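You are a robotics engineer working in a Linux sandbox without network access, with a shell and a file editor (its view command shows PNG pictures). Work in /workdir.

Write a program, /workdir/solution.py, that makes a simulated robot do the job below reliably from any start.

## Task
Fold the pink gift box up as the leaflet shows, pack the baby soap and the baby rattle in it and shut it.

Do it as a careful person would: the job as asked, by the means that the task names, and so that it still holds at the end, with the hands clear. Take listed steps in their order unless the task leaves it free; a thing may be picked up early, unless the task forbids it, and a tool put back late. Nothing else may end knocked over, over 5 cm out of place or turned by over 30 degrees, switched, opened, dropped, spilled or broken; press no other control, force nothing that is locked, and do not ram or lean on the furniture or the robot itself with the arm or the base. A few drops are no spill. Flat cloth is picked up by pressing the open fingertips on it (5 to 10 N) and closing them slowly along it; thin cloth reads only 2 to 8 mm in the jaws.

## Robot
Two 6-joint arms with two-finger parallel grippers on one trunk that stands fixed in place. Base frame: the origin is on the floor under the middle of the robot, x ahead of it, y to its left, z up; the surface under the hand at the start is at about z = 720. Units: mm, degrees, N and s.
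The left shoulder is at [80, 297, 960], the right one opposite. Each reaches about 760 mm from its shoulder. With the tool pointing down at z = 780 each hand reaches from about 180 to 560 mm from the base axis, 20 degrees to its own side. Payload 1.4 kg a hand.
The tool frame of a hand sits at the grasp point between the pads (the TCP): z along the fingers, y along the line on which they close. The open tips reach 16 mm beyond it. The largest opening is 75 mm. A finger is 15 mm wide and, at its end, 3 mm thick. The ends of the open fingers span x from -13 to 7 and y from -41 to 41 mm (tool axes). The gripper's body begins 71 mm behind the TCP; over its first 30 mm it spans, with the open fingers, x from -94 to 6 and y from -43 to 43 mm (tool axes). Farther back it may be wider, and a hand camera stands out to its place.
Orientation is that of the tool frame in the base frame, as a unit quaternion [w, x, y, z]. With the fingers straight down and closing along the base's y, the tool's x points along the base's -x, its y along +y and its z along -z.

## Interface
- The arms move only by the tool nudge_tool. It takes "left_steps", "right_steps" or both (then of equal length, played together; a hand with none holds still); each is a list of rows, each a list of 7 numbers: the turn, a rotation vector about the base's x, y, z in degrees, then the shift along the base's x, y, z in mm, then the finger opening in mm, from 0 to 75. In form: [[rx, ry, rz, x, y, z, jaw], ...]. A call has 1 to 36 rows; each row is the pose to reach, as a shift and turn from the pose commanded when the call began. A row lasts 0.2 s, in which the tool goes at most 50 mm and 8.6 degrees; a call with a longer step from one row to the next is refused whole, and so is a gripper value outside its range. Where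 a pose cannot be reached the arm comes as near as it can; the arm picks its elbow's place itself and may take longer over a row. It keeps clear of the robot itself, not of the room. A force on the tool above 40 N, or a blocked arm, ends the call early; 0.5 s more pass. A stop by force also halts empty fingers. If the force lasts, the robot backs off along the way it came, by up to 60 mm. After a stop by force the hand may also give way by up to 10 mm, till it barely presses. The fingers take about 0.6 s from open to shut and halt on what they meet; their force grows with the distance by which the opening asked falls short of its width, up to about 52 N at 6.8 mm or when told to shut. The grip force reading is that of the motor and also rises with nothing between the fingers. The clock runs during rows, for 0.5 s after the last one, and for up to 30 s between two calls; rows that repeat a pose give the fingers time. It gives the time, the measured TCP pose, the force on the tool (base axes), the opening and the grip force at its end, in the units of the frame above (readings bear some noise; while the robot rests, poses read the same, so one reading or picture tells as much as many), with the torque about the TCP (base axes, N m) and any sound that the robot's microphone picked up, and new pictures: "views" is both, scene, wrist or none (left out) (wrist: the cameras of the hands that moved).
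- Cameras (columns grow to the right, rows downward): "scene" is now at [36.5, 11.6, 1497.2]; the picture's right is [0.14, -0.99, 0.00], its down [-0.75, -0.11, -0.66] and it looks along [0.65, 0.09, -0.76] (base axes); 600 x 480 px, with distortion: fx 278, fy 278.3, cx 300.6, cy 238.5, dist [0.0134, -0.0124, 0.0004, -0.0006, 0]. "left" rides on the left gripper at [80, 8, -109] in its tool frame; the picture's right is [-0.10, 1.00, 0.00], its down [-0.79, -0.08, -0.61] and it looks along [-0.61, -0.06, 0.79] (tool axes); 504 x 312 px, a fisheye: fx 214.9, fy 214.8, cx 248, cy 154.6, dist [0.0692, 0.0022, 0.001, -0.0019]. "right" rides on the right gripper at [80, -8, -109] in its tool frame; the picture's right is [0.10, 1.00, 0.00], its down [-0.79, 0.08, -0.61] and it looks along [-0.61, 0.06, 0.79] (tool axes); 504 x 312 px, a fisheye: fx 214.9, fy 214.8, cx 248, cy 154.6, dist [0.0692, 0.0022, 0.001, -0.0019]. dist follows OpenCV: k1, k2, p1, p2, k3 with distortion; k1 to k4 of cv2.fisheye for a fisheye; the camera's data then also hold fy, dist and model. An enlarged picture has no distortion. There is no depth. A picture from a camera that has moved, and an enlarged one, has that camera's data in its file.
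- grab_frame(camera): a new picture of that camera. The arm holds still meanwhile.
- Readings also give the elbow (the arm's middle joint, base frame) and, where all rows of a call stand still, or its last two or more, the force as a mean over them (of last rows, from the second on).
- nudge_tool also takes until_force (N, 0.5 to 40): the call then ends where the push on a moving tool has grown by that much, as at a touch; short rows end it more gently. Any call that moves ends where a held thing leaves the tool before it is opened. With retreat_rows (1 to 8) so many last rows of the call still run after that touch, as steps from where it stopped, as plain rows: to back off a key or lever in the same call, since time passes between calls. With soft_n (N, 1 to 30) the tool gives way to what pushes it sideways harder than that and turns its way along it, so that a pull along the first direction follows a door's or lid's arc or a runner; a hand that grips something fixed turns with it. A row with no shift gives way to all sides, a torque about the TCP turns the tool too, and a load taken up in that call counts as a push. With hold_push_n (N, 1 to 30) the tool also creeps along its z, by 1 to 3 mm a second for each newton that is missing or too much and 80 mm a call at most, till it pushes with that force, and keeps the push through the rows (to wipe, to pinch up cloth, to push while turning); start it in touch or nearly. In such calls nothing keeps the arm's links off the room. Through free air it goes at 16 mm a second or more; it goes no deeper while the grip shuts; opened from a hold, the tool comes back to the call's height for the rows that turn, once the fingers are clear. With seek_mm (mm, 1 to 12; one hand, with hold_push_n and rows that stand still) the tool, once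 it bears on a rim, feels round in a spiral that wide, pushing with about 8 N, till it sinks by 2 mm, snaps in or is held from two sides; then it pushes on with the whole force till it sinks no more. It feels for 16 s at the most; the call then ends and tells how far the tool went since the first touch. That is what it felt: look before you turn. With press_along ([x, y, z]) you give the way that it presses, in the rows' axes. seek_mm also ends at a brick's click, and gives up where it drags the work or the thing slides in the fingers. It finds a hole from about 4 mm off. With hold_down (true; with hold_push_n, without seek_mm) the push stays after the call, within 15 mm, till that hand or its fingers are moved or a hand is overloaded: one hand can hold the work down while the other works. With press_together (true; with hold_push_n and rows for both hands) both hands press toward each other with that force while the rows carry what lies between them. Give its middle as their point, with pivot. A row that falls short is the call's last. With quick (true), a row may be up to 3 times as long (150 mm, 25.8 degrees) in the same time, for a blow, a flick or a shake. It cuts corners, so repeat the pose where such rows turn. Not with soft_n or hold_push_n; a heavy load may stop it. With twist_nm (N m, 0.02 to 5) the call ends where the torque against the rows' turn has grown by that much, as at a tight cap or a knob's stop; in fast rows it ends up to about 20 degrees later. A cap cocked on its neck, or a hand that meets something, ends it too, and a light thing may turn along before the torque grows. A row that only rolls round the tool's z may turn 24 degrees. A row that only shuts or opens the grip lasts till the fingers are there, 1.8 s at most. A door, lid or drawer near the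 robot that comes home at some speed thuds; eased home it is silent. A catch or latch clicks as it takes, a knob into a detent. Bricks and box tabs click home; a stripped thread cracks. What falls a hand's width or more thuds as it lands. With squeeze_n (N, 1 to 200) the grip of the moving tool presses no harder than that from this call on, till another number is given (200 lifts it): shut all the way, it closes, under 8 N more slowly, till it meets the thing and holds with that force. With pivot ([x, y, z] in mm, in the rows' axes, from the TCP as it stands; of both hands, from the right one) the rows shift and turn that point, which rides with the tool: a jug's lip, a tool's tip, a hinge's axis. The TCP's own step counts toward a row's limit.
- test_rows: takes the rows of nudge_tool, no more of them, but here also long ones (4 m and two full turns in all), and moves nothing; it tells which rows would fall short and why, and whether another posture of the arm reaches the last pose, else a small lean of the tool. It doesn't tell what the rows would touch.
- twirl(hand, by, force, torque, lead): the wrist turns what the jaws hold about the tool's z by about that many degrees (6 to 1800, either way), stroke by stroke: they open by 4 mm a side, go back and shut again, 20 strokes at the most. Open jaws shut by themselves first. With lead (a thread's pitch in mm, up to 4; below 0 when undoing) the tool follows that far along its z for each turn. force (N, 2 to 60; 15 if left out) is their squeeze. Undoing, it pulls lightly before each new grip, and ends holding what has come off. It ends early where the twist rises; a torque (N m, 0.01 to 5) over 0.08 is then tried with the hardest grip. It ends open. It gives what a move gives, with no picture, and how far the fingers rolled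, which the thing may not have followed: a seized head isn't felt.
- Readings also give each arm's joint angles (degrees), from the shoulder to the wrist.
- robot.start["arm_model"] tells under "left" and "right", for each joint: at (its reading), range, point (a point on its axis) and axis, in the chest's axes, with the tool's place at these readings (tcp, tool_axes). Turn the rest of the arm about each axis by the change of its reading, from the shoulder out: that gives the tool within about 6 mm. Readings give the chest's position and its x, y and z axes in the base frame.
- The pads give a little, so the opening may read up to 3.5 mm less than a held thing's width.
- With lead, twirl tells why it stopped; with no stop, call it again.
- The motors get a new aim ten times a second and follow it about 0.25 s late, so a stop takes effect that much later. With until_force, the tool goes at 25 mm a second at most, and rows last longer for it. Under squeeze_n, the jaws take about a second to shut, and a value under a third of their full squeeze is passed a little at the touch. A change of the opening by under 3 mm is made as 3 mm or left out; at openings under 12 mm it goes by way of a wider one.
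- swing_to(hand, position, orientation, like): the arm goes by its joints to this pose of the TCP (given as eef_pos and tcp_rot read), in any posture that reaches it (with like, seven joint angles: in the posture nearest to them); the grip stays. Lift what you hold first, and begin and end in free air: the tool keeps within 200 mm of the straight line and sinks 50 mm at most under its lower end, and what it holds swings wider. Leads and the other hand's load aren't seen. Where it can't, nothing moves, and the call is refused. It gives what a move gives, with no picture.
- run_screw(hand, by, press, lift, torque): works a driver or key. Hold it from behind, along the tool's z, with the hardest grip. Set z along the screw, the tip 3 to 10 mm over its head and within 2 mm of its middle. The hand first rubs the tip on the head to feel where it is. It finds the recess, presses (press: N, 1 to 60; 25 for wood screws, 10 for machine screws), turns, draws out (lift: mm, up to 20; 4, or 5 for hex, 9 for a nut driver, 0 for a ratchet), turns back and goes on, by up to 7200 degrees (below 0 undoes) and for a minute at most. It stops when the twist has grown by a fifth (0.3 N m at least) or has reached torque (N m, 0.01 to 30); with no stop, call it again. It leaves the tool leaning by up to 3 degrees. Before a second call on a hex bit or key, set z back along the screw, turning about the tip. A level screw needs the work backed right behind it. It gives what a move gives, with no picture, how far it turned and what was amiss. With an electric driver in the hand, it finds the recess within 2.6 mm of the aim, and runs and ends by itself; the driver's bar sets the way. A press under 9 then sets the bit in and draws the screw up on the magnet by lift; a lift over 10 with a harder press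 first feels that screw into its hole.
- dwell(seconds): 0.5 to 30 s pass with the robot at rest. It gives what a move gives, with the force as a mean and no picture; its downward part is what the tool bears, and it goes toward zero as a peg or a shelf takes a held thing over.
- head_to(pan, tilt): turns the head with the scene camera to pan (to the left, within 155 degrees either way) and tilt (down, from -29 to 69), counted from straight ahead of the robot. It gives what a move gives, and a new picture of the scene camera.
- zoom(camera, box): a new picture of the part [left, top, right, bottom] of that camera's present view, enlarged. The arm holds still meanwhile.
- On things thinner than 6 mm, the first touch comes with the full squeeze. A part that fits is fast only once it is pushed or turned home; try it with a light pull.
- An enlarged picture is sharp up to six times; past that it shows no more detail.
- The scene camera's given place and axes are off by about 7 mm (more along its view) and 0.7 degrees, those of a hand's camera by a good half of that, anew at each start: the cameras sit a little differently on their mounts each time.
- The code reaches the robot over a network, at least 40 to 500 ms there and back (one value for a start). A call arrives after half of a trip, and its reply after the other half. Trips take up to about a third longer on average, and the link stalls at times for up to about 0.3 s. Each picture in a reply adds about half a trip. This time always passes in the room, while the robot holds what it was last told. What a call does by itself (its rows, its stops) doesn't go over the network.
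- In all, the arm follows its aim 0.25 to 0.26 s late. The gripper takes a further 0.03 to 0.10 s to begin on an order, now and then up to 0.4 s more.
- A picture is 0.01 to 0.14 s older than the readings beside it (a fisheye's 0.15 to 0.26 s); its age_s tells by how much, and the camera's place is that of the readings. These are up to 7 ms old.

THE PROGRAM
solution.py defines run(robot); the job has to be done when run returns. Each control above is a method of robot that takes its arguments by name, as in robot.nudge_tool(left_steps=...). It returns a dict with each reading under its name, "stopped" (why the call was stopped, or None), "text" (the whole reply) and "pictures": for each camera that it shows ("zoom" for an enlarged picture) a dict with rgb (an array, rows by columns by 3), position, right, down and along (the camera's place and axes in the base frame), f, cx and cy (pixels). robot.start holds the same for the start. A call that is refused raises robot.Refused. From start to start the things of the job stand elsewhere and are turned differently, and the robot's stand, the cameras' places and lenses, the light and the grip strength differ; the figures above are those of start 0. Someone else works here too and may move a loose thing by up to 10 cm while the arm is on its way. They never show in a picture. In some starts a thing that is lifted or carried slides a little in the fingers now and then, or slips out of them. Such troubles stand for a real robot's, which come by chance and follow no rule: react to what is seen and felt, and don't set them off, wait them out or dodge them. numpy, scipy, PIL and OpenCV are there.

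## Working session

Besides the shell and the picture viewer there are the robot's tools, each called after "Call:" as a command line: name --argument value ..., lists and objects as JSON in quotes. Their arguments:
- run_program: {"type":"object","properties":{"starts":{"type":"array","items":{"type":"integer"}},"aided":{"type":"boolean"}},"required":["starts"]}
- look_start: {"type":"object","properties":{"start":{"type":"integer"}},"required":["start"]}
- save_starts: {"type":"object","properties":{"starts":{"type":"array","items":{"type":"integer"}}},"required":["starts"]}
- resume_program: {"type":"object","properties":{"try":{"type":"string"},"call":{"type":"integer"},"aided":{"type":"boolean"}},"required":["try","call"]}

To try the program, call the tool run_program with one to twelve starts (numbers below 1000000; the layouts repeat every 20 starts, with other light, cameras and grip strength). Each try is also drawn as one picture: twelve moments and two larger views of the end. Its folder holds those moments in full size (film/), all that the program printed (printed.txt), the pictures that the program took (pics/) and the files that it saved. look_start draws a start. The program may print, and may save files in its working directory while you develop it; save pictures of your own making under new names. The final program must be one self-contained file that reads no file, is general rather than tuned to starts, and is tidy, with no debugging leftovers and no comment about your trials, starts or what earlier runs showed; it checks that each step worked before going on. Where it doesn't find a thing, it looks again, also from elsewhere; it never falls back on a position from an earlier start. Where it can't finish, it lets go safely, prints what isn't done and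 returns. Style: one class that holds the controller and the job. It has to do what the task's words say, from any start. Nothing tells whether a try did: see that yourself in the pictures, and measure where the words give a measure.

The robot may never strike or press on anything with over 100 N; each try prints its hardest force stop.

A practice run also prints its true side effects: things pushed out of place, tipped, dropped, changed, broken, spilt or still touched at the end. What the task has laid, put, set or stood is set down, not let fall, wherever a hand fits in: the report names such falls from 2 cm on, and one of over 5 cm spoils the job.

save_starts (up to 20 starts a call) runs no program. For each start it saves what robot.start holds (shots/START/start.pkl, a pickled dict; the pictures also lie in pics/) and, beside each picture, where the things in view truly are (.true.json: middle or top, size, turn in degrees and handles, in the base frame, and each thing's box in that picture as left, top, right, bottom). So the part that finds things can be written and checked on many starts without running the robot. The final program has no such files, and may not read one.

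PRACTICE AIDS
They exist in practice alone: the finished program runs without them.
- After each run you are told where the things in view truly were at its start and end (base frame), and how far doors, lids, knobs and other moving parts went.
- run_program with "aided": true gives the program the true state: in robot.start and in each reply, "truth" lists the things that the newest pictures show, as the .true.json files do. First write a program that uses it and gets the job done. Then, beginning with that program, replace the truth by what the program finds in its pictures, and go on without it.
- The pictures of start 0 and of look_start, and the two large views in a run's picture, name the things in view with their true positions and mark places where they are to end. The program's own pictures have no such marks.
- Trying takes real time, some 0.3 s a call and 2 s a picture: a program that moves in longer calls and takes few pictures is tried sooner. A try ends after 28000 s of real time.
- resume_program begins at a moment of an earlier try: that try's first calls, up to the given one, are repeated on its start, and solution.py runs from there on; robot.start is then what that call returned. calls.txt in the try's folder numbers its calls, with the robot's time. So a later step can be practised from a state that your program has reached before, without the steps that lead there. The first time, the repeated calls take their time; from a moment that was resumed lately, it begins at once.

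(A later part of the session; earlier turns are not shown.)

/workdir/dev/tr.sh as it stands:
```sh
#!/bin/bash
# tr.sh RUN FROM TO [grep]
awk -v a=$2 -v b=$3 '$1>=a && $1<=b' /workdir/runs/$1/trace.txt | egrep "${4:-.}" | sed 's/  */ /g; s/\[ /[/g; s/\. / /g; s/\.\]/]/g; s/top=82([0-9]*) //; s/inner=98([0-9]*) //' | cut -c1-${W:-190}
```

```bash
cd /workdir
for a in "19 556 610" "11 495 530" "17 538 570" "14 560 602"; do set -- $a; echo == $1; W=140 dev/tr.sh 050_start$1 $2 $3 'push_over:109[89]|roll_over|press_tabs|LOOK fold_front' | sed 's/roll_over://; s/ \[[0-9]* [0-9]* -*1[0-9]*\]//'; done
```

```text
== 19
557 899 push_over:1099 l [0 -60 90][1 -29 124] j44 g0 F[3 -4 2] eFR=89.4 eFL=89.1 top=9.7 front=83.4 inner=17.1 
561 909 1114 l [0 -140 57][-1 -86 110] j75 g0 F[0 2 -2] 
562 913 1117 l [-1 -65 42][-1 -13 97] j75 g0 F[-1 -7 -3] eFR=90.2 eFL=90.2 front=90.5 
563 915 1119 l [-2 -64 40][-2 -23 63] j46 g2 F[4 -6 5] top=51.5 inner=32.4 
564 918 1120 l [-2 -65 22][-2 -27 23] j36 g3 F[2 -5 5] sR=91.4 top=87.9 inner=51.3 
565 919 1121 l [-2 -66 19][-2 -41 19] j24 g4 F[1 -1 5] top=96.6 inner=60.5 
567 923 1122 l [-3 -65 19][-3 -43 19] j21 g4 F[1 -3 7] eFR=89.6 eFL=89.6 top=88.5 front=89.4 inner=74 
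568 923 1123 l [-3 -65 18][-4 -44 18] j21 g5 F[-4 2 -1] 
569 925 1125 l [-3 -65 18][-3 -44 19] j19 g20 F[-3 0 1] top=83.5 front=90.2 inner=80.3 
570 927 1127 l [-4 -65 19][-4 -49 19] j16 g20 F[-3 3 1] top=75.6 front=89.6 inner=93.7 
571 929 1127 l [-3 -65 18][-3 -50 18] j14 g21 F[-1 0 23] top=72.6 inner=98.9 
572 930 1127 l [-1 -66 2][-1 -52 3] j13 g11 F[-1 3 24] top=69.7 inner=107.1 
573 933 1127 l [-3 -65 1][-3 -55 2] j9 g22 F[1 0 0] top=70.3 inner=109.8 
574 935 1129 l [-2 -70 20][-3 -51 20] j18 g0 F[0 0 -2] top=69.5 inner=108.8 
575 937 1125 l [-2 -65 20][-2 -55 20] j9 g40 F[-2 -1 0] front=90.2 inner=110.4 
576 938 1127 l [-2 -64 20][-2 -55 20] j9 g40 F[-4 3 0] 
577 939 1127 l [-2 -65 20][-2 -55 20] j9 g40 F[-1 1 22] 
578 941 1127 l [2 -68 16][2 -58 16] j9 g40 F[-1 1 35] top=70.7 inner=109.4 
579 943 1127 l [-2 -66 20][-3 -56 20] j9 g40 F[3 -2 10] top=71.7 inner=108.5 
580 945 1129 l [-4 -68 22][-4 -49 23] j18 g0 F[-2 0 -3] top=69.5 
581 947 1132 l [-4 -68 92][-4 -49 92] j18 g0 F[0 1 -2] 
588 LOOK fold_front:1505 [1] err [-0.6 -0.1 0.2] front=92(52) top=97(50) inner=79(65) 
589 964 press_tabs:1137 l [-32 -61 85][44 -60 86] j75 g0 F[4 -3 0] 
592 LOOK press_tabs:1137 [1] err [-0.7 -0 0.3] front=92(52) top=97(50) inner=79(65) 
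593 970 press_tabs:1138 l [-29 -61 49][47 -61 50] j75 g0 F[3 0 30] sL=90.4 eFR=91.4 eFL=92.3 top=43.3 front=52.9 inner=78.2 
594 973 press_tabs:1139 l [-40 -57 93][36 -58 93] j75 g0 F[1 0 -2] eFR=88.4 eFL=87.8 top=46 front=51.8 inner=65.1 
601 LOOK fold_front:1492 [1] err [-0.7 -0 0.3] front=92(52) top=97(46) inner=79(65) 
602 986 press_tabs:1137 l [-36 -65 85][40 -64 86] j75 g0 F[4 -2 0] 
605 LOOK press_tabs:1137 [1] err [-0.6 -0 0.2] front=92(52) top=97(46) inner=79(65) 
606 991 press_tabs:1138 l [-33 -63 49][43 -63 50] j75 g0 F[2 -1 29] eFR=90.4 eFL=91 inner=75.4 
607 994 press_tabs:1139 l [-39 -59 92][37 -60 92] j75 g0 F[0 0 -3] eFR=88.4 eFL=87.9 top=46.6 inner=65.1 
== 11
496 902 push_over:1099 l [2 -57 88][3 -26 121] j44 g0 F[2 -2 1] front=86.2 top=11.1 inner=18.9 eFL=88.3 
500 913 1114 l [0 -140 60][-1 -86 113] j75 g0 F[0 0 -2] 
501 918 1117 l [5 -67 39][4 -14 94] j75 g0 F[0 -7 -1] eFR=91.5 front=90.5 eFL=91.3 
502 920 1119 l [4 -67 40][4 -27 62] j45 g2 F[5 -6 6] eFR=93.5 top=40 inner=50.2 eFL=92.2 
503 923 1120 l [2 -67 23][2 -29 23] j37 g2 F[5 -5 6] sL=86.3 top=56.6 inner=85.3 eFL=92.8 
504 924 1121 l [2 -68 21][2 -34 21] j33 g2 F[1 -1 6] eFR=91.6 inner=90.3 
505 926 1122 l [1 -68 21][1 -46 20] j21 g4 F[1 -3 6] sL=87.2 top=57.7 inner=104.1 eFL=91.4 
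506 927 1123 l [2 -69 20][2 -46 19] j21 g3 F[-4 2 -1] eFR=90 
508 932 1125 l [1 -67 20][1 -58 20] j8 g21 F[-1 0 0] sL=87.9 top=59.2 inner=120.2 eFL=90 
509 933 1127 l [2 -68 19][2 -58 19] j8 g20 F[-5 3 0] 
510 935 1127 l [2 -68 20][2 -58 20] j8 g19 F[1 -1 23] top=59.9 inner=119.6 
511 937 1127 l [4 -70 7][4 -60 7] j9 g23 F[1 -1 30] top=61.4 inner=118.2 
512 939 1127 l [1 -69 5][1 -59 5] j9 g21 F[-1 0 3] top=61.9 
513 941 1129 l [1 -69 15][1 -50 15] j18 g2 F[0 0 -4] front=89.6 top=53.2 inner=114.5 
514 943 1125 l [1 -69 16][1 -59 15] j8 g39 F[0 0 -2] front=90.5 top=58 inner=121.4 
515 945 1127 l [0 -68 15][0 -58 15] j8 g39 F[-4 4 0] 
516 947 1127 l [1 -68 16][1 -59 16] j8 g39 F[1 -1 21] top=58.8 inner=120.7 
517 948 1127 l [5 -71 12][5 -61 12] j8 g39 F[0 0 32] top=59.5 inner=119.9 
518 951 1127 l [0 -68 16][0 -58 16] j8 g39 F[3 -2 7] 
519 953 1129 l [0 -69 17][0 -51 17] j17 g2 F[-2 1 -4] front=89.8 top=52.5 inner=116.3 
520 955 1132 l [-6 -69 94][-6 -51 94] j16 g0 F[1 0 -2] eFR=88.9 front=52.1 top=34.7 inner=71.9 eFL=85.9 
527 LOOK fold_front:1505 [1] err [-0.6 -1.5 -0.6] front=56(52) top=-1(35) inner=106(72) sL=73(88) 
== 17
540 946 push_over:1099 l [1 -57 89][2 -26 122] j44 g1 F[1 -2 -1] eFR=88.9 inner=24.8 top=7.1 front=85.2 sR=84.6 eFL=89.1 
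544 957 1114 l [-1 -142 60][-1 -87 114] j75 g0 F[1 1 -3] 
545 961 1117 l [1 -67 41][1 -14 96] j75 g0 F[0 -7 -3] eFR=90.4 front=90.5 sR=84.7 eFL=90.5 
546 963 1119 l [1 -66 41][1 -25 63] j46 g0 F[4 -6 4] eFR=90.9 inner=76 top=12.9 eFL=91.6 
547 966 1120 l [0 -66 27][0 -29 28] j36 g3 F[3 -5 8] inner=117.5 top=19.5 eFL=91.1 
549 969 1121 l [0 -67 24][0 -33 25] j33 g3 F[0 -2 7] inner=120.3 top=22.7 sR=85.8 eFL=90 
551 972 1122 l [0 -67 23][0 -44 23] j22 g4 F[0 -3 9] eFR=90 inner=124.9 top=31.1 sR=86.7 
552 973 1123 l [0 -67 23][0 -44 23] j22 g4 F[-4 2 3] 
553 975 1125 l [0 -66 24][0 -52 23] j13 g16 F[-4 0 2] inner=124.3 top=46.8 sR=87.2 
554 977 1127 l [0 -68 23][0 -58 23] j9 g19 F[-2 2 0] inner=122.6 top=55.8 
555 979 1127 l [1 -68 22][1 -58 22] j9 g22 F[0 2 24] inner=120.2 top=59.3 sR=87.7 
556 980 1127 l [5 -69 16][5 -59 16] j9 g23 F[1 0 34] inner=119.2 top=60.3 sL=88 
557 983 1127 l [0 -67 22][0 -57 22] j9 g22 F[-1 0 11] 
558 985 1129 l [-2 -68 15][-2 -48 15] j18 g1 F[0 0 0] inner=117 top=49.8 front=89.8 
559 987 1132 l [-2 -73 94][-2 -53 93] j18 g0 F[0 0 -2] eFR=85.7 inner=73.8 top=33.1 front=52.1 eFL=87.8 
566 LOOK fold_front:1505 [1] err [0.4 -2.8 0.1] front=51(52) top=30(33) inner=79(74) 
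== 14
562 913 push_over:1099 l [-1 -58 90][0 -25 125] j46 g0 F[4 -3 2] inner=23 eFR=89.5 top=7.4 eFL=89.2 front=85.3 sL=88.1 
566 923 1114 l [-2 -140 62][-2 -86 115] j75 g0 F[0 1 -2] 
567 927 1117 l [0 -68 41][0 -15 96] j75 g0 F[1 -8 -2] eFR=90.4 eFL=90.3 front=90.5 
568 929 1119 l [-1 -67 39][-1 -27 61] j45 g2 F[4 -7 5] inner=32 top=56.3 
569 932 1120 l [-2 -68 21][-2 -29 22] j37 g3 F[3 -5 5] inner=47.4 sR=91.4 top=92.8 
571 934 1121 l [-1 -68 17][-1 -35 17] j32 g3 F[-1 -2 5] inner=51.8 top=97.3 
572 936 1122 l [-1 -68 16][-1 -43 16] j24 g12 F[1 -4 7] inner=64.1 eFR=89.8 top=94.6 eFL=89.8 
573 937 1123 l [-1 -68 16][-1 -44 16] j23 g9 F[-3 1 -3] top=95.5 front=89.1 
574 939 1125 l [-1 -68 16][-1 -45 16] j21 g19 F[-3 1 -3] inner=72.8 top=89.1 front=89.6 
575 940 1127 l [-1 -68 16][-1 -48 16] j19 g22 F[-4 3 -3] inner=81.3 top=84 front=88.9 
576 942 1127 l [-2 -70 17][-3 -51 18] j17 g20 F[0 -1 22] inner=90.1 top=78.2 
577 943 1127 l [3 -72 13][3 -54 13] j17 g23 F[1 0 36] inner=91.2 top=77.4 front=89.4 
578 945 1127 l [-1 -68 16][-1 -51 17] j16 g20 F[2 -3 8] inner=93.5 top=75.7 
579 947 1129 l [-3 -68 10][-3 -49 10] j18 g7 F[-1 0 -8] inner=91.6 top=77.4 front=88.9 
580 949 1125 l [-3 -68 11][-3 -58 11] j8 g40 F[-1 -2 -2] inner=110.6 top=69.5 front=90.2 
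581 950 1127 l [-4 -68 11][-4 -58 11] j8 g40 F[-6 4 0] 
582 952 1127 l [-4 -69 12][-4 -59 12] j8 g41 F[0 1 20] 
583 953 1127 l [0 -70 8][0 -61 8] j8 g40 F[2 -1 33] inner=109.5 top=70.7 
584 956 1127 l [-4 -68 11][-4 -58 11] j8 g41 F[3 -1 5] inner=108 top=72.2 
585 957 1129 l [-2 -73 20][-2 -54 20] j18 g0 F[0 0 -2] inner=108.9 top=69.5 
586 959 1132 l [-4 -71 91][-5 -53 91] j18 g0 F[0 0 -2] 
593 LOOK fold_front:1505 [1] err [2.1 -0.7 0.5] front=90(90) top=36(70) inner=76(109) eFL=85(90) 
594 977 press_tabs:1137 l [-35 -64 84][41 -63 85] j75 g0 F[4 -3 0] 
597 LOOK press_tabs:1137 [1] err [2.2 -0.7 0.5] top=36(70) inner=76(109) eFL=85(90) 
598 983 press_tabs:1138 l [-31 -65 54][45 -66 55] j75 g0 F[4 -2 33] inner=107.7 top=70.4 
599 986 press_tabs:1139 l [-39 -57 94][38 -58 93] j75 g0 F[0 1 -2] top=69.9 
```

```bash
cd /workdir; ls; ls dev | head -100; wc -l src/*.py; ls runs
```

```text
__pycache__
b.sh
b2.sh
dev
pics
runs
shots
solution.py
src
start0
aid.py
base.py
cal.pkl
cal2.pkl
cal_start0.pkl
cal_start13.pkl
cal_start15.pkl
cal_start4.pkl
cal_start8.pkl
clear.py
ctl.py
ctl3.py
dry.py
dry2.py
dry3.py
e1.py
e10.py
e11.py
e12.py
e13.py
e14.py
e15.py
e16.py
e17.py
e18.py
e19.py
e2.py
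e20.py
e3.py
e4.py
e5.py
e6.py
e7.py
e8.py
e9.py
fit0.py
j1.py
j2.py
j3.py
lag.py
mkres.py
mkres2.py
model.py
mont.py
off.py
prim.py
prim2.py
prim3.py
prim4.py
prim5.py
prim6.py
prim7.py
prim8.py
rec.py
res.py
show.py
st0.py
sub.py
t1.py
t10.py
t11.py
t12.py
t13.py
t14.py
t15.py
t16.py
t17.py
t18.py
t19.py
t2.py
t20.py
t21.py
t22.py
t23.py
t24.py
t25.py
t26.py
t3.py
t30.py
t31.py
t32.py
t33.py
t34.py
t35.py
t36.py
t37.py
t4.py
t5.py
t6.py
t7.py
t8.py
t9.py
tips.py
tr.sh
trace.py
  424 src/00_head.py
  195 src/10_motion.py
  241 src/20_sight.py
  337 src/30_fold.py
  150 src/40_pack.py
   89 src/45_shut.py
  175 src/50_job.py
 1611 total
002_start0
003_start0
004_start0
004_start3
005_start0
006_start0
007_start9
008_start0
009_start0
010_start0
011_start0
012_start0
013_start0
014_start0
015_start0
016_start0
017_start0
018_start0
019_start0
020_start0
021_start0
022_start0
023_start0
024_start0
025_start0
026_start0
027_start0
028_start0
029_start0
030_start0
031_start0
032_start0
033_start0
034_start0
035_start0
036_start0
037_start0
038_start0
039_start0
040_start0
041_start0
043_start0
043_start13
043_start15
043_start4
043_start8
044_start0
044_start13
044_start15
044_start4
044_start8
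044_start9
045_start0
045_start13
045_start15
045_start8
046_start0
046_start13
046_start15
046_start8
047_start0
047_start13
047_start15
047_start8
048_start0
048_start13
048_start15
048_start8
049_start13
049_start19
049_start4
049_start9
050_start1
050_start11
050_start13
050_start14
050_start16
050_start17
050_start19
050_start6
```

```bash
cd /workdir; cat src/00_head.py src/10_motion.py
```

```text
"""Fold the pink gift box, pack the baby soap and the baby rattle in it, and shut it.

Units are mm, degrees and N. The box frame lies on the table under the middle of the box's base:
y points to the lid, x to the side called right, z up. A panel's angle is 0 flat and 90 folded up.
The arms are soft, so each pose comes with the force the hand is to exert there, and the joints are
told to lead by just what that force takes.
"""
from contextlib import suppress
from functools import cache
from itertools import product
from types import SimpleNamespace

import cv2
import numpy as np
from scipy.optimize import least_squares
from scipy.spatial import ConvexHull
from scipy.spatial.transform import Rotation

TABLE = 720.0
UP = np.array([0.0, 0.0, 1.0])
ZERO = np.zeros(3)
TIP = np.array([0.0, 0.0, 16.0])
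DOWN = np.diag([-1.0, 1.0, -1.0])
OPEN = 75.0
TIP_GAP = 1.2
SPAN = OPEN + TIP_GAP
FINGERTIPS = np.array([[5.5, -39.5, 15.6], [5.5, 39.5, 15.6]])

# The arms, from the shoulder to the wrist.
JOINTS = [0, 1, 3, 4, 5, 6]
STIFFNESS = np.array([76, 76, 76, 9.2, 9.2, 9.2])       # N m / rad
GEAR_GIVE = np.array([0.04, 0.04, 0.04, 0.53, 0.53, 0.53])  # degrees / N m, hidden from the readings
BACKLASH = np.array([0.15, 0.09, 0.01, 0.08, 0.05, 0.05])  # degrees, hidden likewise
FRICTION = np.array([0.27, 1.22, 0.85, 0.65, 0.67, 0.58])  # degrees by which a moving joint trails
MOST_LEAD = np.array([9, 9, 9, 23.5, 23.5, 23.5])       # beyond this an arm counts as blocked
SAG = np.array([0, 1.8, 1.8, 3.1, 3.8, 0]) / 1000       # degrees / mm of the hand's lever arm
LEAN = np.array([0, -0.8, 0])                           # degrees by which a shoulder usually leans
TRUNK = 185.0                                           # nothing of a hand fits nearer than this

# Poses from which each hand looks at the flat blank: x, y to its own side, height, yaw, roll, pitch.
SURVEY = [(330, 110, 190, -20, 0, 0), (400, 150, 100, 0, 40, 0), (360, 130, 110, 10, 58, 10),
          (390, 80, 110, -55, 20, 10), (340, 110, 120, -95, -25, 0), (370, 100, 100, -80, 25, 0),
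          (440, 120, 90, -125, 0, 10), (330, 40, 90, -45, -15, 15), (340, 30, 100, 50, 15, 20),
          (420, 60, 130, 15, -10, 25), (350, 190, 90, -30, 0, 0)]

# Where both hands can do all the folds: the x, y and turn of the box frame.
WORKPLACE = np.array([375.0, 40.0, 180.0])

# Panels that one hand folds while it pins down their neighbour with one finger:
# a point on the crease, the way out from it, the panel's length, and which finger pins.
FOLDS = {'inner': ((0, -123.2), (0, -1), 54.5, -1), 'flap': ((0, 242.6), (0, 1), 43.6, 1),
         'right side': ((86.5, -45), (1, 0), 53.3, 1), 'left side': ((-86.5, -45), (-1, 0), 53.3, -1),
         'right wing': ((82, 195), (1, 0), 45.3, -1), 'left wing': ((-82, 195), (-1, 0), 45.3, 1)}

# The angles at which the three strips of the front wall may be once a hand has been at them.
ROLLED = {'front': (0, 92), 'top': (0, 96), 'inner': (0, 112)}

# The blank.
CARD = 3.0
PINK = 33.0

# The things to pack. Each has a round mark on its top, and its frame lies under the mark's middle.
# rim: the height of its outline; grips: how far along y, how turned and how wide; seats: x, y and turn in the box.
THINGS_TOP = 18.5
SOAP = dict(name='baby soap', mark=12.5, tint=lambda r, g, b: np.maximum(np.minimum(r, g) - b, g / 6),
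            outline=[(25, -55.5), (25, 20.5)], rim=18.5, squeeze=7,
            grips=[(-17.5, 0, 50), (-17.5, 180, 50)], seats=[(-35, 17.5, 0), (-35, -17.5, 180)])
RATTLE = dict(name='baby rattle', mark=17, tint=lambda r, g, b: np.minimum(r - g, 0),
              outline=[(7, -80), (7, -25), (18, -18), (26, 0), (18, 18)], rim=9, squeeze=14,
              grips=[(-48, 0, 14), (-48, 180, 14)] + [(0, yaw, 52) for yaw in (0, 180, 35, -35, 145, -145)],
              seats=[(40, -21, 200), (40, 29, -20)])


def sind(angle):
    return np.sin(np.radians(angle))


def cosd(angle):
    return np.cos(np.radians(angle))


def norm(vector):
    return float(np.linalg.norm(vector))


def unit(vector):
    return np.asarray(vector, float) / norm(vector)


def capped(vector, most):
    return vector / max(1, norm(vector) / most)


def wrap(angle, period=360):
    return (angle + period / 2) % period - period / 2


def turn(x=0.0, y=0.0, z=0.0):
    """The rotation matrix of a rotation vector."""
    return cv2.Rodrigues(np.radians([float(x), float(y), float(z)]))[0]


def turn_of(matrix):
    return np.degrees(Rotation.from_matrix(matrix).as_rotvec())


def squared_up(columns):
    left, _, right = np.linalg.svd(np.array(columns, float).T)
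    return left @ right


def tool_axes(closing, pointing=-UP):
    closing, pointing = unit(closing), unit(pointing)
    return np.column_stack([np.cross(closing, pointing), closing, pointing])


def way(p, R, jaw, force=ZERO, at=TIP):
    """A pose of the tool, its opening, and the force it exerts at the tool point `at`."""
    return SimpleNamespace(p=np.array(p, float), R=R, jaw=jaw,
                           force=np.array(force, float), at=np.array(at, float))


def vary(old, shift=ZERO, **changes):
    return way(**{**vars(old), 'p': old.p + shift, **changes})


def pitched(pose, angle):
    """The pose tipped about the line through the fingertips."""
    R = pose.R @ turn(y=angle)
    return vary(pose, (pose.R - R) @ TIP, R=R)


def pressing(spot, force, R=tool_axes([0, -1, 0]), jaw=4):
    """The fingertips bearing down on a spot of the flat card."""
    return way(np.r_[spot, CARD] - R @ TIP, R, jaw, -UP * force)


def straddle(name, inset, roll, width, lift=0.0, squeeze=0.0, pin=0.0, press=0.0):
    """One fingertip `inset` inside a crease, the other `width` farther out and raised by `roll`.

    `pin` and `press` are the forces with which the inner and the outer one bear down.
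    """
    crease, outward, _, finger = FOLDS[name]
    outward = np.array([*outward, 0])
    across = outward * cosd(roll) + UP * sind(roll)
    inner = np.r_[crease, CARD + 3 * max(0, sind(roll)) + lift] - outward * inset
    R = tool_axes(-finger * across, across * across[2] - UP)
    at = TIP + [0, finger * width / 2 * (pin - press) / max(pin + press, 1e-6), 0]
    return way(inner + across * width / 2 - R @ TIP, R, width - TIP_GAP - squeeze, -UP * (pin + press), at)


def width_to_edge(name, inset, roll, angle):
    """The width at which the outer finger of a straddle meets the edge of a panel at this angle."""
    return inset * cosd(roll) + FOLDS[name][2] * cosd(angle - roll) + CARD / 2 * (sind(angle - roll) - sind(roll))


def profile(tip, lean, width, force=(0, 0), squeeze=0.0, at=1, end=1):
    """A hand at the box's front (end 1) or back (-1) that leans outward, its lower fingertip at `tip`.

    `tip` and `force` are given as (inward, up). The force acts at the lower tip (at 1) or the upper (-1).
    """
    across = np.array([0, end * cosd(lean), sind(lean)])
    R = tool_axes(-end * across, [0, end * sind(lean), -cosd(lean)])
    return way([0, end * tip[0], tip[1]] + across * width / 2 - R @ TIP, R, width - TIP_GAP - squeeze,
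               [0, end * force[0], force[1]], TIP + [0, end * at * width / 2, 0])


def astride_front(height, width, squeeze=0.0):
    return profile((-63.3 - width / 2, height), 0, width, squeeze=squeeze)


def heading(angle):
    return np.array([cosd(angle), sind(angle)])


def along_panels(*panels):
    """Follow panels, each as (angle, length), out from the front or back crease of the base.

    Gives the point reached, the direction of the last panel and its inward normal, as (inward, up).
    """
    point, total = np.array([-66.7, CARD / 2]), 0
    for angle, length in panels:
        total += angle
        point = point + length * heading(180 - total)
    return point, heading(180 - total), heading(90 - total)


def hull(pose):
    """Points that enclose the fingers, body, camera and wrist of a hand."""
    side = pose.jaw / 2
    half = [(6, side + 3, 16), (-6, side + 3, 16), (6, side + 7, -12), (-33, side + 5, -17),
            (6, side + 21, -45), (-55, side + 12, -40), (-95, 20, -52), (6, 45, -71), (-95, 45, -71),
            (100, 22, -104), (100, 22, -132), (-74, 30, -160)]
    return pose.p + np.array(half + [(x, -y, z) for x, y, z in half]) @ pose.R.T


def clearance(pose, points):
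    """How near the points come to the hand or to its camera."""
    outer = hull(pose)
    on_camera = (outer - pose.p) @ pose.R[:, 0] > 50
    faces = ConvexHull(outer[~on_camera]).equations
    return min((points @ faces[:, :3].T + faces[:, 3]).max(1).min(initial=np.inf),
               np.linalg.norm(points - pose.p - pose.R @ [85, 0, -118], axis=1).min(initial=np.inf) - 24)


def forward(hand, q):
    """The tool's pose, and a point on and the direction of each joint's axis."""
    R, shift, points, axes = np.eye(3), ZERO, [], []
    for point, axis, angle in zip(hand.points, hand.axes, q - hand.home):
        points.append(R @ point + shift)
        axes.append(R @ axis)
        R = R @ turn(*axis * angle)
        shift = points[-1] - R @ point
    return R @ hand.tcp + shift, R @ hand.tool, np.array(points), np.array(axes)


def true_pose(hand, q, error=None):
    """Where the tool truly is at the readings q, by the joints' offsets and the shoulder's shift and lean."""
    offset, shift, lean = np.split(hand.error if error is None else error, [6, 9])
    p, R, points, axes = forward(hand, q)
    lever = (np.cross(p - R @ [44, 0, 90] - points, -UP) * axes).sum(1)
    p, R = forward(hand, q + offset + SAG * lever)[:2]
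    lean = turn(*LEAN + lean)
    return lean @ (p - points[0]) + points[0] + shift, lean @ R


def inverse(hand, pose, q):
    """The readings, near q, at which the tool truly is at the pose; None if out of reach."""
    for _ in range(40):
        p, R = true_pose(hand, q)
        error = np.r_[pose.p - p, 200 * np.radians(turn_of(pose.R @ R.T))]
        if norm(error) < 0.1:
            break
        p, R, points, axes = forward(hand, q)
        J = np.r_[np.cross(axes, p - points).T, 200 * axes.T]
        step = np.degrees(np.linalg.solve(J.T @ J + 50 * np.eye(6), J.T @ error))
        q = np.clip(q + step / max(1, abs(step).max() / 25), *hand.limits)
    return q if norm(error) < 1 else None


def mirrored(half):
    return half + [(-x, y) for x, y in half[::-1]]


def blank_panels():
    """Each panel's parent, a point on and the axis of its crease, its outline and its cut edges."""
    def panel(parent, pivot, axis, outline, cut):
        return SimpleNamespace(parent=parent, pivot=np.array([*pivot, CARD / 2]),
                               axis=np.array([*axis, 0.0]), outline=np.array(outline, float), cut=cut)

    def flipped(outline, sx, sy=1):
        return np.array(outline) * [sx, sy]

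    side = [(86.5, -63.6), (139.8, -63.6), (139.8, 63.6), (86.5, 63.6)]
    ear = [(90, 63.4), (90, 122.4), (128, 122.4), (138, 103), (138, 63.4)]
    inner = [(83.3, -126.6), (80.6, -177.7), (65, -177.7), (63.5, -180.7), (31.5, -180.7), (30, -177.7)]
    wing = [(82.3, 125.7), (91.9, 127.4), (101.2, 133.3), (109.8, 143.3), (118.4, 156.5), (127.3, 174.5),
            (127.3, 217.4), (82.3, 235.2)]
    panels = {
        'base': panel(None, (0, 0), (0, 0), mirrored([(86.5, -66.7), (86.5, 66.7)]), []),
        'front': panel('base', (0, -66.7), (-1, 0),
                       mirrored([(86.6, -66.7), (88.2, -72), (88.2, -119.9)]), [1, 3]),
        'top': panel('front', (0, -119.9), (-1, 0), mirrored([(83.6, -119.9), (83.3, -126.6)]), []),
        'inner': panel('top', (0, -126.6), (-1, 0), mirrored(inner), [0, 1, 3, 5, 7, 9, 10]),
        'back': panel('base', (0, 66.7), (1, 0), mirrored([(86.4, 66.7), (86.4, 119.8)]), [0, 2]),
        'lid': panel('back', (0, 119.8), (1, 0), mirrored([(82.3, 119.8), (82.3, 242.6)]), []),
        'flap': panel('lid', (0, 242.6), (1, 0), mirrored([(78, 242.6), (66.7, 286.2)]), [0, 1, 2]),
    }
    for hand, sx in (('right', 1), ('left', -1)):
        panels[f'{hand} side'] = panel('base', (86.5 * sx, 0), (0, -sx), flipped(side, sx), [1])
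        panels[f'{hand} wing'] = panel('lid', (82 * sx, 0), (0, -sx), flipped(wing, sx), range(7))
        for end, sy in (('front', -1), ('back', 1)):
            panels[f'{hand} {end} ear'] = panel(f'{hand} side', (0, 63.4 * sy), (sy, 0),
                                                flipped(ear, sx, sy), range(4))
    return panels


def rim(outline):
    """Points along an outline: the number of the edge, place, direction and outward direction."""
    starts, ends, found = outline, np.roll(outline, -1, 0), []
    sense = np.sign(np.sum(starts[:, 0] * ends[:, 1] - starts[:, 1] * ends[:, 0]))
    for edge, (start, end) in enumerate(zip(starts, ends)):
        along, count = unit(end - start), max(1, int(norm(end - start) / 4))
        found += [[edge, *(start + (end - start) * (k + 0.5) / count), *along, *(sense * along[::-1] * [1, -1])]
                  for k in range(count)]
    return np.array(found)


def blank_edges():
    """Points along the panels' edges: panel number, place, direction, outward direction, cut or crease.

    An ear's lower edge is left out, since it looks just like the edge of the wall beside it.
    """
    return np.array([[number, *(row[1:3] - 0.4 * row[5:]), *row[3:], row[0] in panel.cut]
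                     for number, (name, panel) in enumerate(PANELS.items()) for row in rim(panel.outline)
                     if row[0] or 'ear' not in name])


def blank_masks():
    """Each panel drawn into a picture of the flat blank, one pixel a millimetre."""
    masks = np.zeros((len(PANELS), 600, 600), np.uint8)
    for mask, panel in zip(masks, PANELS.values()):
        cv2.fillPoly(mask, [np.round(panel.outline + 300).astype(np.int32)], 1)
    return masks.astype(bool)


def lineage(name):
    return [name] + lineage(PANELS[name].parent) if name else []


PANELS = blank_panels()
EDGES = blank_edges()
MASKS = blank_masks()
MOVES = np.array([[crease in lineage(name) for crease in PANELS] for name in PANELS])


def panel_frames(place, angles):
    """For each panel R and t that take a point of the flat blank to R @ point + t in the base frame."""
    frames = {None: (turn(z=place[2]), np.array([*place[:2], TABLE]))}
    for name, panel in PANELS.items():
        R, t = frames[panel.parent]
        fold = turn(*panel.axis * angles[name])
        frames[name] = R @ fold, R @ (panel.pivot - fold @ panel.pivot) + t
    return tuple(np.array([frames[name][k] for name in PANELS]) for k in (0, 1))


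def corners(frames):
    return [panel.outline @ R[:, :2].T + R[:, 2] * CARD / 2 + t
            for panel, R, t in zip(PANELS.values(), *frames)]


def raised_card(frames):
    """Points all over those parts of the card that stand up from the table."""
    points = np.vstack([(np.argwhere(mask.T[::3, ::3]) * 3 - 300) @ R[:, :2].T + R[:, 2] * CARD / 2 + t
                        for mask, R, t in zip(MASKS, *frames)])
    return points[points[:, 2] > TABLE + 8]


def laid_at(points, place, height):
    """Points of a frame that lies on the table at this x, y and turn, in the base frame."""
    return points @ turn(z=place[2])[:, :2].T + [*place[:2], TABLE + height]


def first_hit(frames, eye, points):
    """Where the rays from the eye meet the card first: 1 at the points, infinite if they miss."""
    origins = np.einsum('ni,nij->nj', eye - frames[1], frames[0])[:, None]
    rays = (points - eye) @ frames[0]
    far = (CARD * (origins[..., 2] > CARD / 2) - origins[..., 2]) / (rays[..., 2] + 1e-9)
    cell = np.clip(origins + far[..., None] * rays + 300.5, 0, 599).astype(int)
    hit = MASKS[np.arange(len(PANELS))[:, None], cell[..., 1], cell[..., 0]] & (far > 0)
    return np.where(hit, far, np.inf).min(0)


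def project(camera, points):
    x, y, z = np.moveaxis((points - camera.p) @ camera.R, -1, 0)
    lens = camera.lens
    if lens.get('model') == 'fisheye':
        radius = np.hypot(x, y) + 1e-9
        angle = np.arctan2(radius, z)
        scale = angle * np.polyval([*lens['dist'][::-1], 1], angle ** 2) / radius
    else:
        k1, k2 = lens.get('dist', [0, 0])[:2]
        z = np.maximum(z, 1)
        scale = np.polyval([k2, k1, 1], np.minimum((x ** 2 + y ** 2) / z ** 2, 3)) / z
    return np.stack([lens['cx'] + lens['f'] * scale * x,
                     lens['cy'] + lens.get('fy', lens['f']) * scale * y], -1)


def sample(image, pixels, outside=0):
    """The image's values at an array of rows of pixel places."""
    return cv2.remap(image, pixels.astype(np.float32), None, cv2.INTER_LINEAR, borderValue=outside)


def table_grid(x_range, y_range, step, height=0.0):
    x, y = np.meshgrid(np.arange(*x_range, step), np.arange(*y_range, step), indexing='ij')
    return np.stack([x, y, np.full(x.shape, TABLE + height)], -1)


def visible_edges(camera, frames, wanted=slice(None)):
    """Cut edges and outlines in view: their points, panel numbers, pixels and outward normals there."""
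    edges = EDGES[wanted]
    number = edges[:, 0].astype(int)
    R, t = frames[0][number], frames[1][number]
    upper = np.einsum('ni,ni->n', camera.p - t, R[:, :, 2]) > CARD / 2
    points = np.einsum('nij,nj->ni', R, np.c_[edges[:, 1:3], CARD * upper]) + t
    along, out = (np.einsum('nij,nj->ni', R[:, :, :2], edges[:, k:k + 2]) for k in (3, 5))
    across = np.cross(along, points - camera.p)
    across *= (np.sign((across * out).sum(1)) / np.linalg.norm(across, axis=1))[:, None]
    pixels = project(camera, points)
    normals = (project(camera, points + along) - pixels)[:, ::-1] * [1, -1]
    normals /= np.linalg.norm(normals, axis=1)[:, None] + 1e-9
    normals *= np.sign(((project(camera, points + across) - pixels) * normals).sum(1))[:, None]
    seen = first_hit(frames, camera.p, points) > 1 - 4 / np.linalg.norm(points - camera.p, axis=1)
    seen &= (edges[:, 7] > 0) | np.isinf(first_hit(frames, camera.p, points + 2 * across))
    seen &= sample(camera.clear, pixels[None])[0] > 0.99
    return points[seen], number[seen], pixels[seen], normals[seen]


def edge_support(camera, frames, wanted):
    """How many of the wanted edge points have pink inside and less of it outside, less those that don't."""
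    _, _, pixels, normals = visible_edges(camera, frames, wanted)
    if not len(pixels):
        return 0.0
    pink = sample(camera.pink, pixels[:, None] + normals[:, None] * np.arange(-3, 3.1)[:, None])
    fall = (pink[:, :-3] - pink[:, 3:]).max(1)
    return float(np.sum(np.clip(fall / 20, 0, 1) * (pink.max(1) > 20) - 0.4))


def match_edges(camera, frames, reach):
    """Look across each edge, up to `reach` pixels, for the place where the pink ends."""
    points, number, pixels, normals = visible_edges(camera, frames)
    if not len(points):
        return points, number, pixels, normals, np.zeros(0, bool)
    steps = np.arange(-reach - 1.5, reach + 1.6, 0.5)
    probes = pixels[:, None] + normals[:, None] * steps[:, None]
    pink = sample(camera.pink, probes)
    fall = (pink[:, :-4] - pink[:, 4:]) * (sample(camera.clear, probes)[:, 2:-2] > 0.99)
    steps = steps[2:-2]
    best = np.clip((fall * (1 - 0.5 * (steps / (reach + 1)) ** 2)).argmax(1), 1, len(steps) - 2)
    before, peak, after = (fall[np.arange(len(best)), best + k] for k in (-1, 0, 1))
    shift = steps[best] + np.clip((before - after) / np.minimum(before - 2 * peak + after, -1e-6), -2, 2) / 4
    return points, number, pixels + normals * shift[:, None], normals, (peak > 10) & (before * after > 0)


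class GiftBoxJob:
    """The controller of both arms, what it knows of the table, and the steps of the job."""

    def __init__(self, robot):
        self.robot = robot
        self.reply = robot.start
        self.left, self.right = self.hands = self.new_hand('left', 1), self.new_hand('right', -1)
        self.head_turn, self.head_shift = np.eye(3), ZERO
        self.place = None
        self.angles = dict.fromkeys(PANELS, 0.0)
        self.unsure = {}
        self.things = [SimpleNamespace(**{**thing, 'outline': rim(np.array(mirrored(thing['outline']), float))},
                                       hand=hand, place=None) for thing, hand in zip((SOAP, RATTLE), self.hands)]
        self.heard = ''

    # Moving the arms

    def new_hand(self, name, side):
        model, chest = self.robot.start['arm_model'][name], np.array([0, 0, 960.0])
        home, limits, points, axes = (np.array(model[key], float)[JOINTS]
                                      for key in ('at', 'range', 'point', 'axis'))
        hand = SimpleNamespace(
            name=name, side=side, home=home, limits=limits.T + [[1], [-1]], points=points + chest,
            axes=axes / np.linalg.norm(axes, axis=1)[:, None], tcp=model['tcp'] + chest,
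            tool=squared_up(model['tool_axes']), error=np.zeros(12), lag=np.zeros(6),
            q=home, sent=home, aim=(home, OPEN), adrift=True, loaded=False, views=[], tips=[])
        p, R = forward(hand, home)[:2]
        picture = self.robot.start['pictures'][name]
        hand.mount = hand.given_mount = (
            R.T @ (picture['position'] - p),
            R.T @ squared_up([picture[key] for key in ('right', 'down', 'along')]))
        hand.way = way(*true_pose(hand, home), OPEN)
        return hand

    def readings(self, hand):
        return np.array(self.reply[hand.name + '_joint angles'])[JOINTS]

    def opening(self, hand):
        return self.reply[hand.name + '_opening']

    def felt_joints(self, hand):
        """The readings, less what the gears give under load."""
        q = self.readings(hand)
        lead = hand.sent - q
        torque = np.radians(lead - np.clip(lead, -FRICTION, FRICTION)) * STIFFNESS
        return q - GEAR_GIVE * torque - BACKLASH * np.clip(lead / FRICTION, -1, 1)

    def felt_pose(self, hand):
        return true_pose(hand, self.felt_joints(hand))

    @staticmethod
    def joints_for(hand, pose, q):
        """The readings for a pose; at the end of a joint's range the hand tips about its fingertips."""
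        for pitch in sorted(range(-21, 22, 3), key=abs):
            found = inverse(hand, pitched(pose, pitch), q)
            if found is not None:
                return found
        raise RuntimeError(f'the {hand.name} hand cannot reach {np.round(pose.p)}')

    def line(self, hand, poses, speed=6, turning=4):
        """Straight stretches through the poses, at so many mm and degrees a row."""
        q, start, path = hand.q, hand.way, []
        for end in poses:
            change = turn_of(end.R @ start.R.T)
            count = int(np.ceil(max(1, norm(end.p - start.p) / speed, norm(change) / turning,
                                    norm(end.force - start.force) / 4, abs(end.jaw - start.jaw) / 20)))
            for k in np.arange(1, count + 1) / count:
                blend = {key: value + (vars(end)[key] - value) * k for key, value in vars(start).items()}
                pose = way(**{**blend, 'R': turn(*change * k) @ start.R})
                q = self.joints_for(hand, pose, q)
                path.append((q, pose))
            start = end
        return path

    @staticmethod
    def command(hand, q, pose):
        """What to tell the joints so that they get to q against their friction and exert the force."""
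        p, R, points, axes = forward(hand, q)
        lead = np.degrees(np.cross(axes, p + R @ pose.at - points) @ pose.force / 1000 / STIFFNESS)
        hand.lag = np.clip(hand.lag + 12 * (q - hand.q), -FRICTION, FRICTION)
        hand.q, hand.way = q, pose
        hand.aim = q + hand.lag * (1 + BACKLASH / FRICTION) + lead / max(1, abs(lead / MOST_LEAD).max()), pose.jaw
        return hand.aim

    def short_rows(self, aims):
        """The aims, with more put between them wherever a row would be too long."""
        hands = [hand for hand in self.hands if hand.name in aims[0]]
        last, rows = {hand.name: hand.sent for hand in hands}, []
        for aim in aims:
            count = 1
            for hand in hands:
                start, end = forward(hand, last[hand.name]), forward(hand, aim[hand.name][0])
                count = max(count, norm(end[0] - start[0]) / 45, norm(turn_of(end[1] @ start[1].T)) / 7.8)
            count = int(np.ceil(count))
            rows += [{name: (last[name] + (q - last[name]) * k / count, jaw)
                      for name, (q, jaw) in aim.items()} for k in range(1, count + 1)]
            last = {name: q for name, (q, _) in aim.items()}
        return rows

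    def send(self, rows, options):
        steps = {}
        for hand in self.hands:
            if hand.name in rows[0]:
                p0, R0 = forward(hand, hand.sent)[:2]
                steps[hand.name + '_steps'] = listed = []
                for hand.sent, jaw in (row[hand.name] for row in rows):
                    p, R = forward(hand, hand.sent)[:2]
                    listed.append(np.r_[turn_of(R @ R0.T), p - p0, np.clip(jaw, 0, OPEN)].tolist())
        self.reply = self.robot.nudge_tool(**steps, **options)
        self.heard += str(self.reply.get('heard') or '')

    def play(self, *paths, **options):
        """Run paths, each given as (hand, path), side by side; go on after a harmless stop."""
        aims = {hand.name: [self.command(hand, *step) for step in path] for hand, path in paths}
        todo = [{name: steps[min(k, len(steps) - 1)] for name, steps in aims.items()}
                for k in range(max(map(len, aims.values())))]
        stops = 0
        while todo:
            rows = self.short_rows(todo)
            self.send(rows[:36], options)
            todo, stopped = rows[36:], self.reply['stopped']
            if not stopped and 'out of reach' not in self.reply['text']:
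                continue
            for hand in self.hands:
                hand.sent, hand.adrift = self.readings(hand), True
            stops += 1
            harmless = any(cause in (stopped or '') for cause in ('held thing', 'blocked'))
            if stops > 3 or not harmless or any(hand.loaded for hand in self.hands):
                raise RuntimeError(stopped or 'a hand fell short of its way')
            row = int(stopped.split('row ')[1].split()[0])
            if stops > 1 and row == len(rows) and 'blocked' in stopped:
                return
            todo = [{**{hand.name: hand.aim for hand in self.hands}, **aim} for aim in rows[row - 1:]]
        for hand, _ in paths:
            if not hand.way.force.any() and norm(self.shortfall(hand)) > 30:
                hand.sent, hand.adrift = self.readings(hand), True

    def go(self, hand, poses, speed=6, turning=4, **options):
        self.play((hand, self.line(hand, poses, speed, turning)), **options)

    def set_jaw(self, hand, jaw, rows=2, **options):
        """Open or shut the fingers of a hand that stands still."""
        self.go(hand, [vary(hand.way, jaw=jaw)] * rows, **options)

    def placed(self, pose, place=None):
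        """A pose of the box frame, or of another frame on the table, in the base frame."""
        x, y, yaw = self.place if place is None else place
        R = turn(z=yaw)
        return vary(pose, p=R @ pose.p + [x, y, TABLE], R=R @ pose.R, force=R @ pose.force)

    def work(self, hand, poses, speed=6, turning=4, **options):
        """Go through poses of the box frame."""
        self.go(hand, [self.placed(pose) for pose in poses], speed, turning, **options)

    def fingertip(self, hand, finger):
        """Where the tip of the finger on the tool's plus or minus y side is in the box frame."""
        p, R = self.felt_pose(hand)
        tip = p + R @ (TIP + [0, finger * (self.opening(hand) + TIP_GAP) / 2, 0])
        return (tip - [*self.place[:2], TABLE]) @ turn(z=self.place[2])

    def shortfall(self, hand):
        """How far the fingertips have stayed behind where they are to be."""
        p, R = self.felt_pose(hand)
        return hand.way.p - p + (hand.way.R - R) @ TIP

    @staticmethod
    def can_reach(hand, poses, obstacles):
        return all(hull(pose)[:, 0].min() > TRUNK and inverse(hand, pose, hand.home) is not None
                   and clearance(pose, obstacles) > 3 for pose in poses)

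    def wait(self, seconds):
        self.reply = self.robot.dwell(seconds=seconds)
        self.heard += str(self.reply.get('heard') or '')

    def swing(self, hand, pose):
        """Go by the joints through free air; after a stop, first pin down the commanded pose anew."""
        if hand.adrift:
            p, R = forward(hand, hand.sent)[:2]
            self.reply = self.robot.swing_to(
                hand=hand.name, position=p.tolist(), like=np.insert(hand.sent, 2, 0).tolist(),
                orientation=np.roll(Rotation.from_matrix(R).as_quat(), 1).tolist())
            hand.adrift = False
        q = self.joints_for(hand, pose, hand.home)
        count = int(np.ceil(max(1, abs(q - hand.q).max() / 5)))
        floor, path = min(hull(end)[:, 2].min() for end in (hand.way, pose)), []
        for step in np.linspace(hand.q, q, count + 1)[1:]:
            between = way(*true_pose(hand, step), pose.jaw)
            sunk = floor - hull(between)[:, 2].min()
            raised = inverse(hand, vary(between, UP * sunk), step) if sunk > 1 else None
            path.append((step if raised is None else raised, pose))
        self.play((hand, path))

    def park(self, hand):
        self.swing(hand, way([290, 420 * hand.side, 940], DOWN, OPEN))
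```

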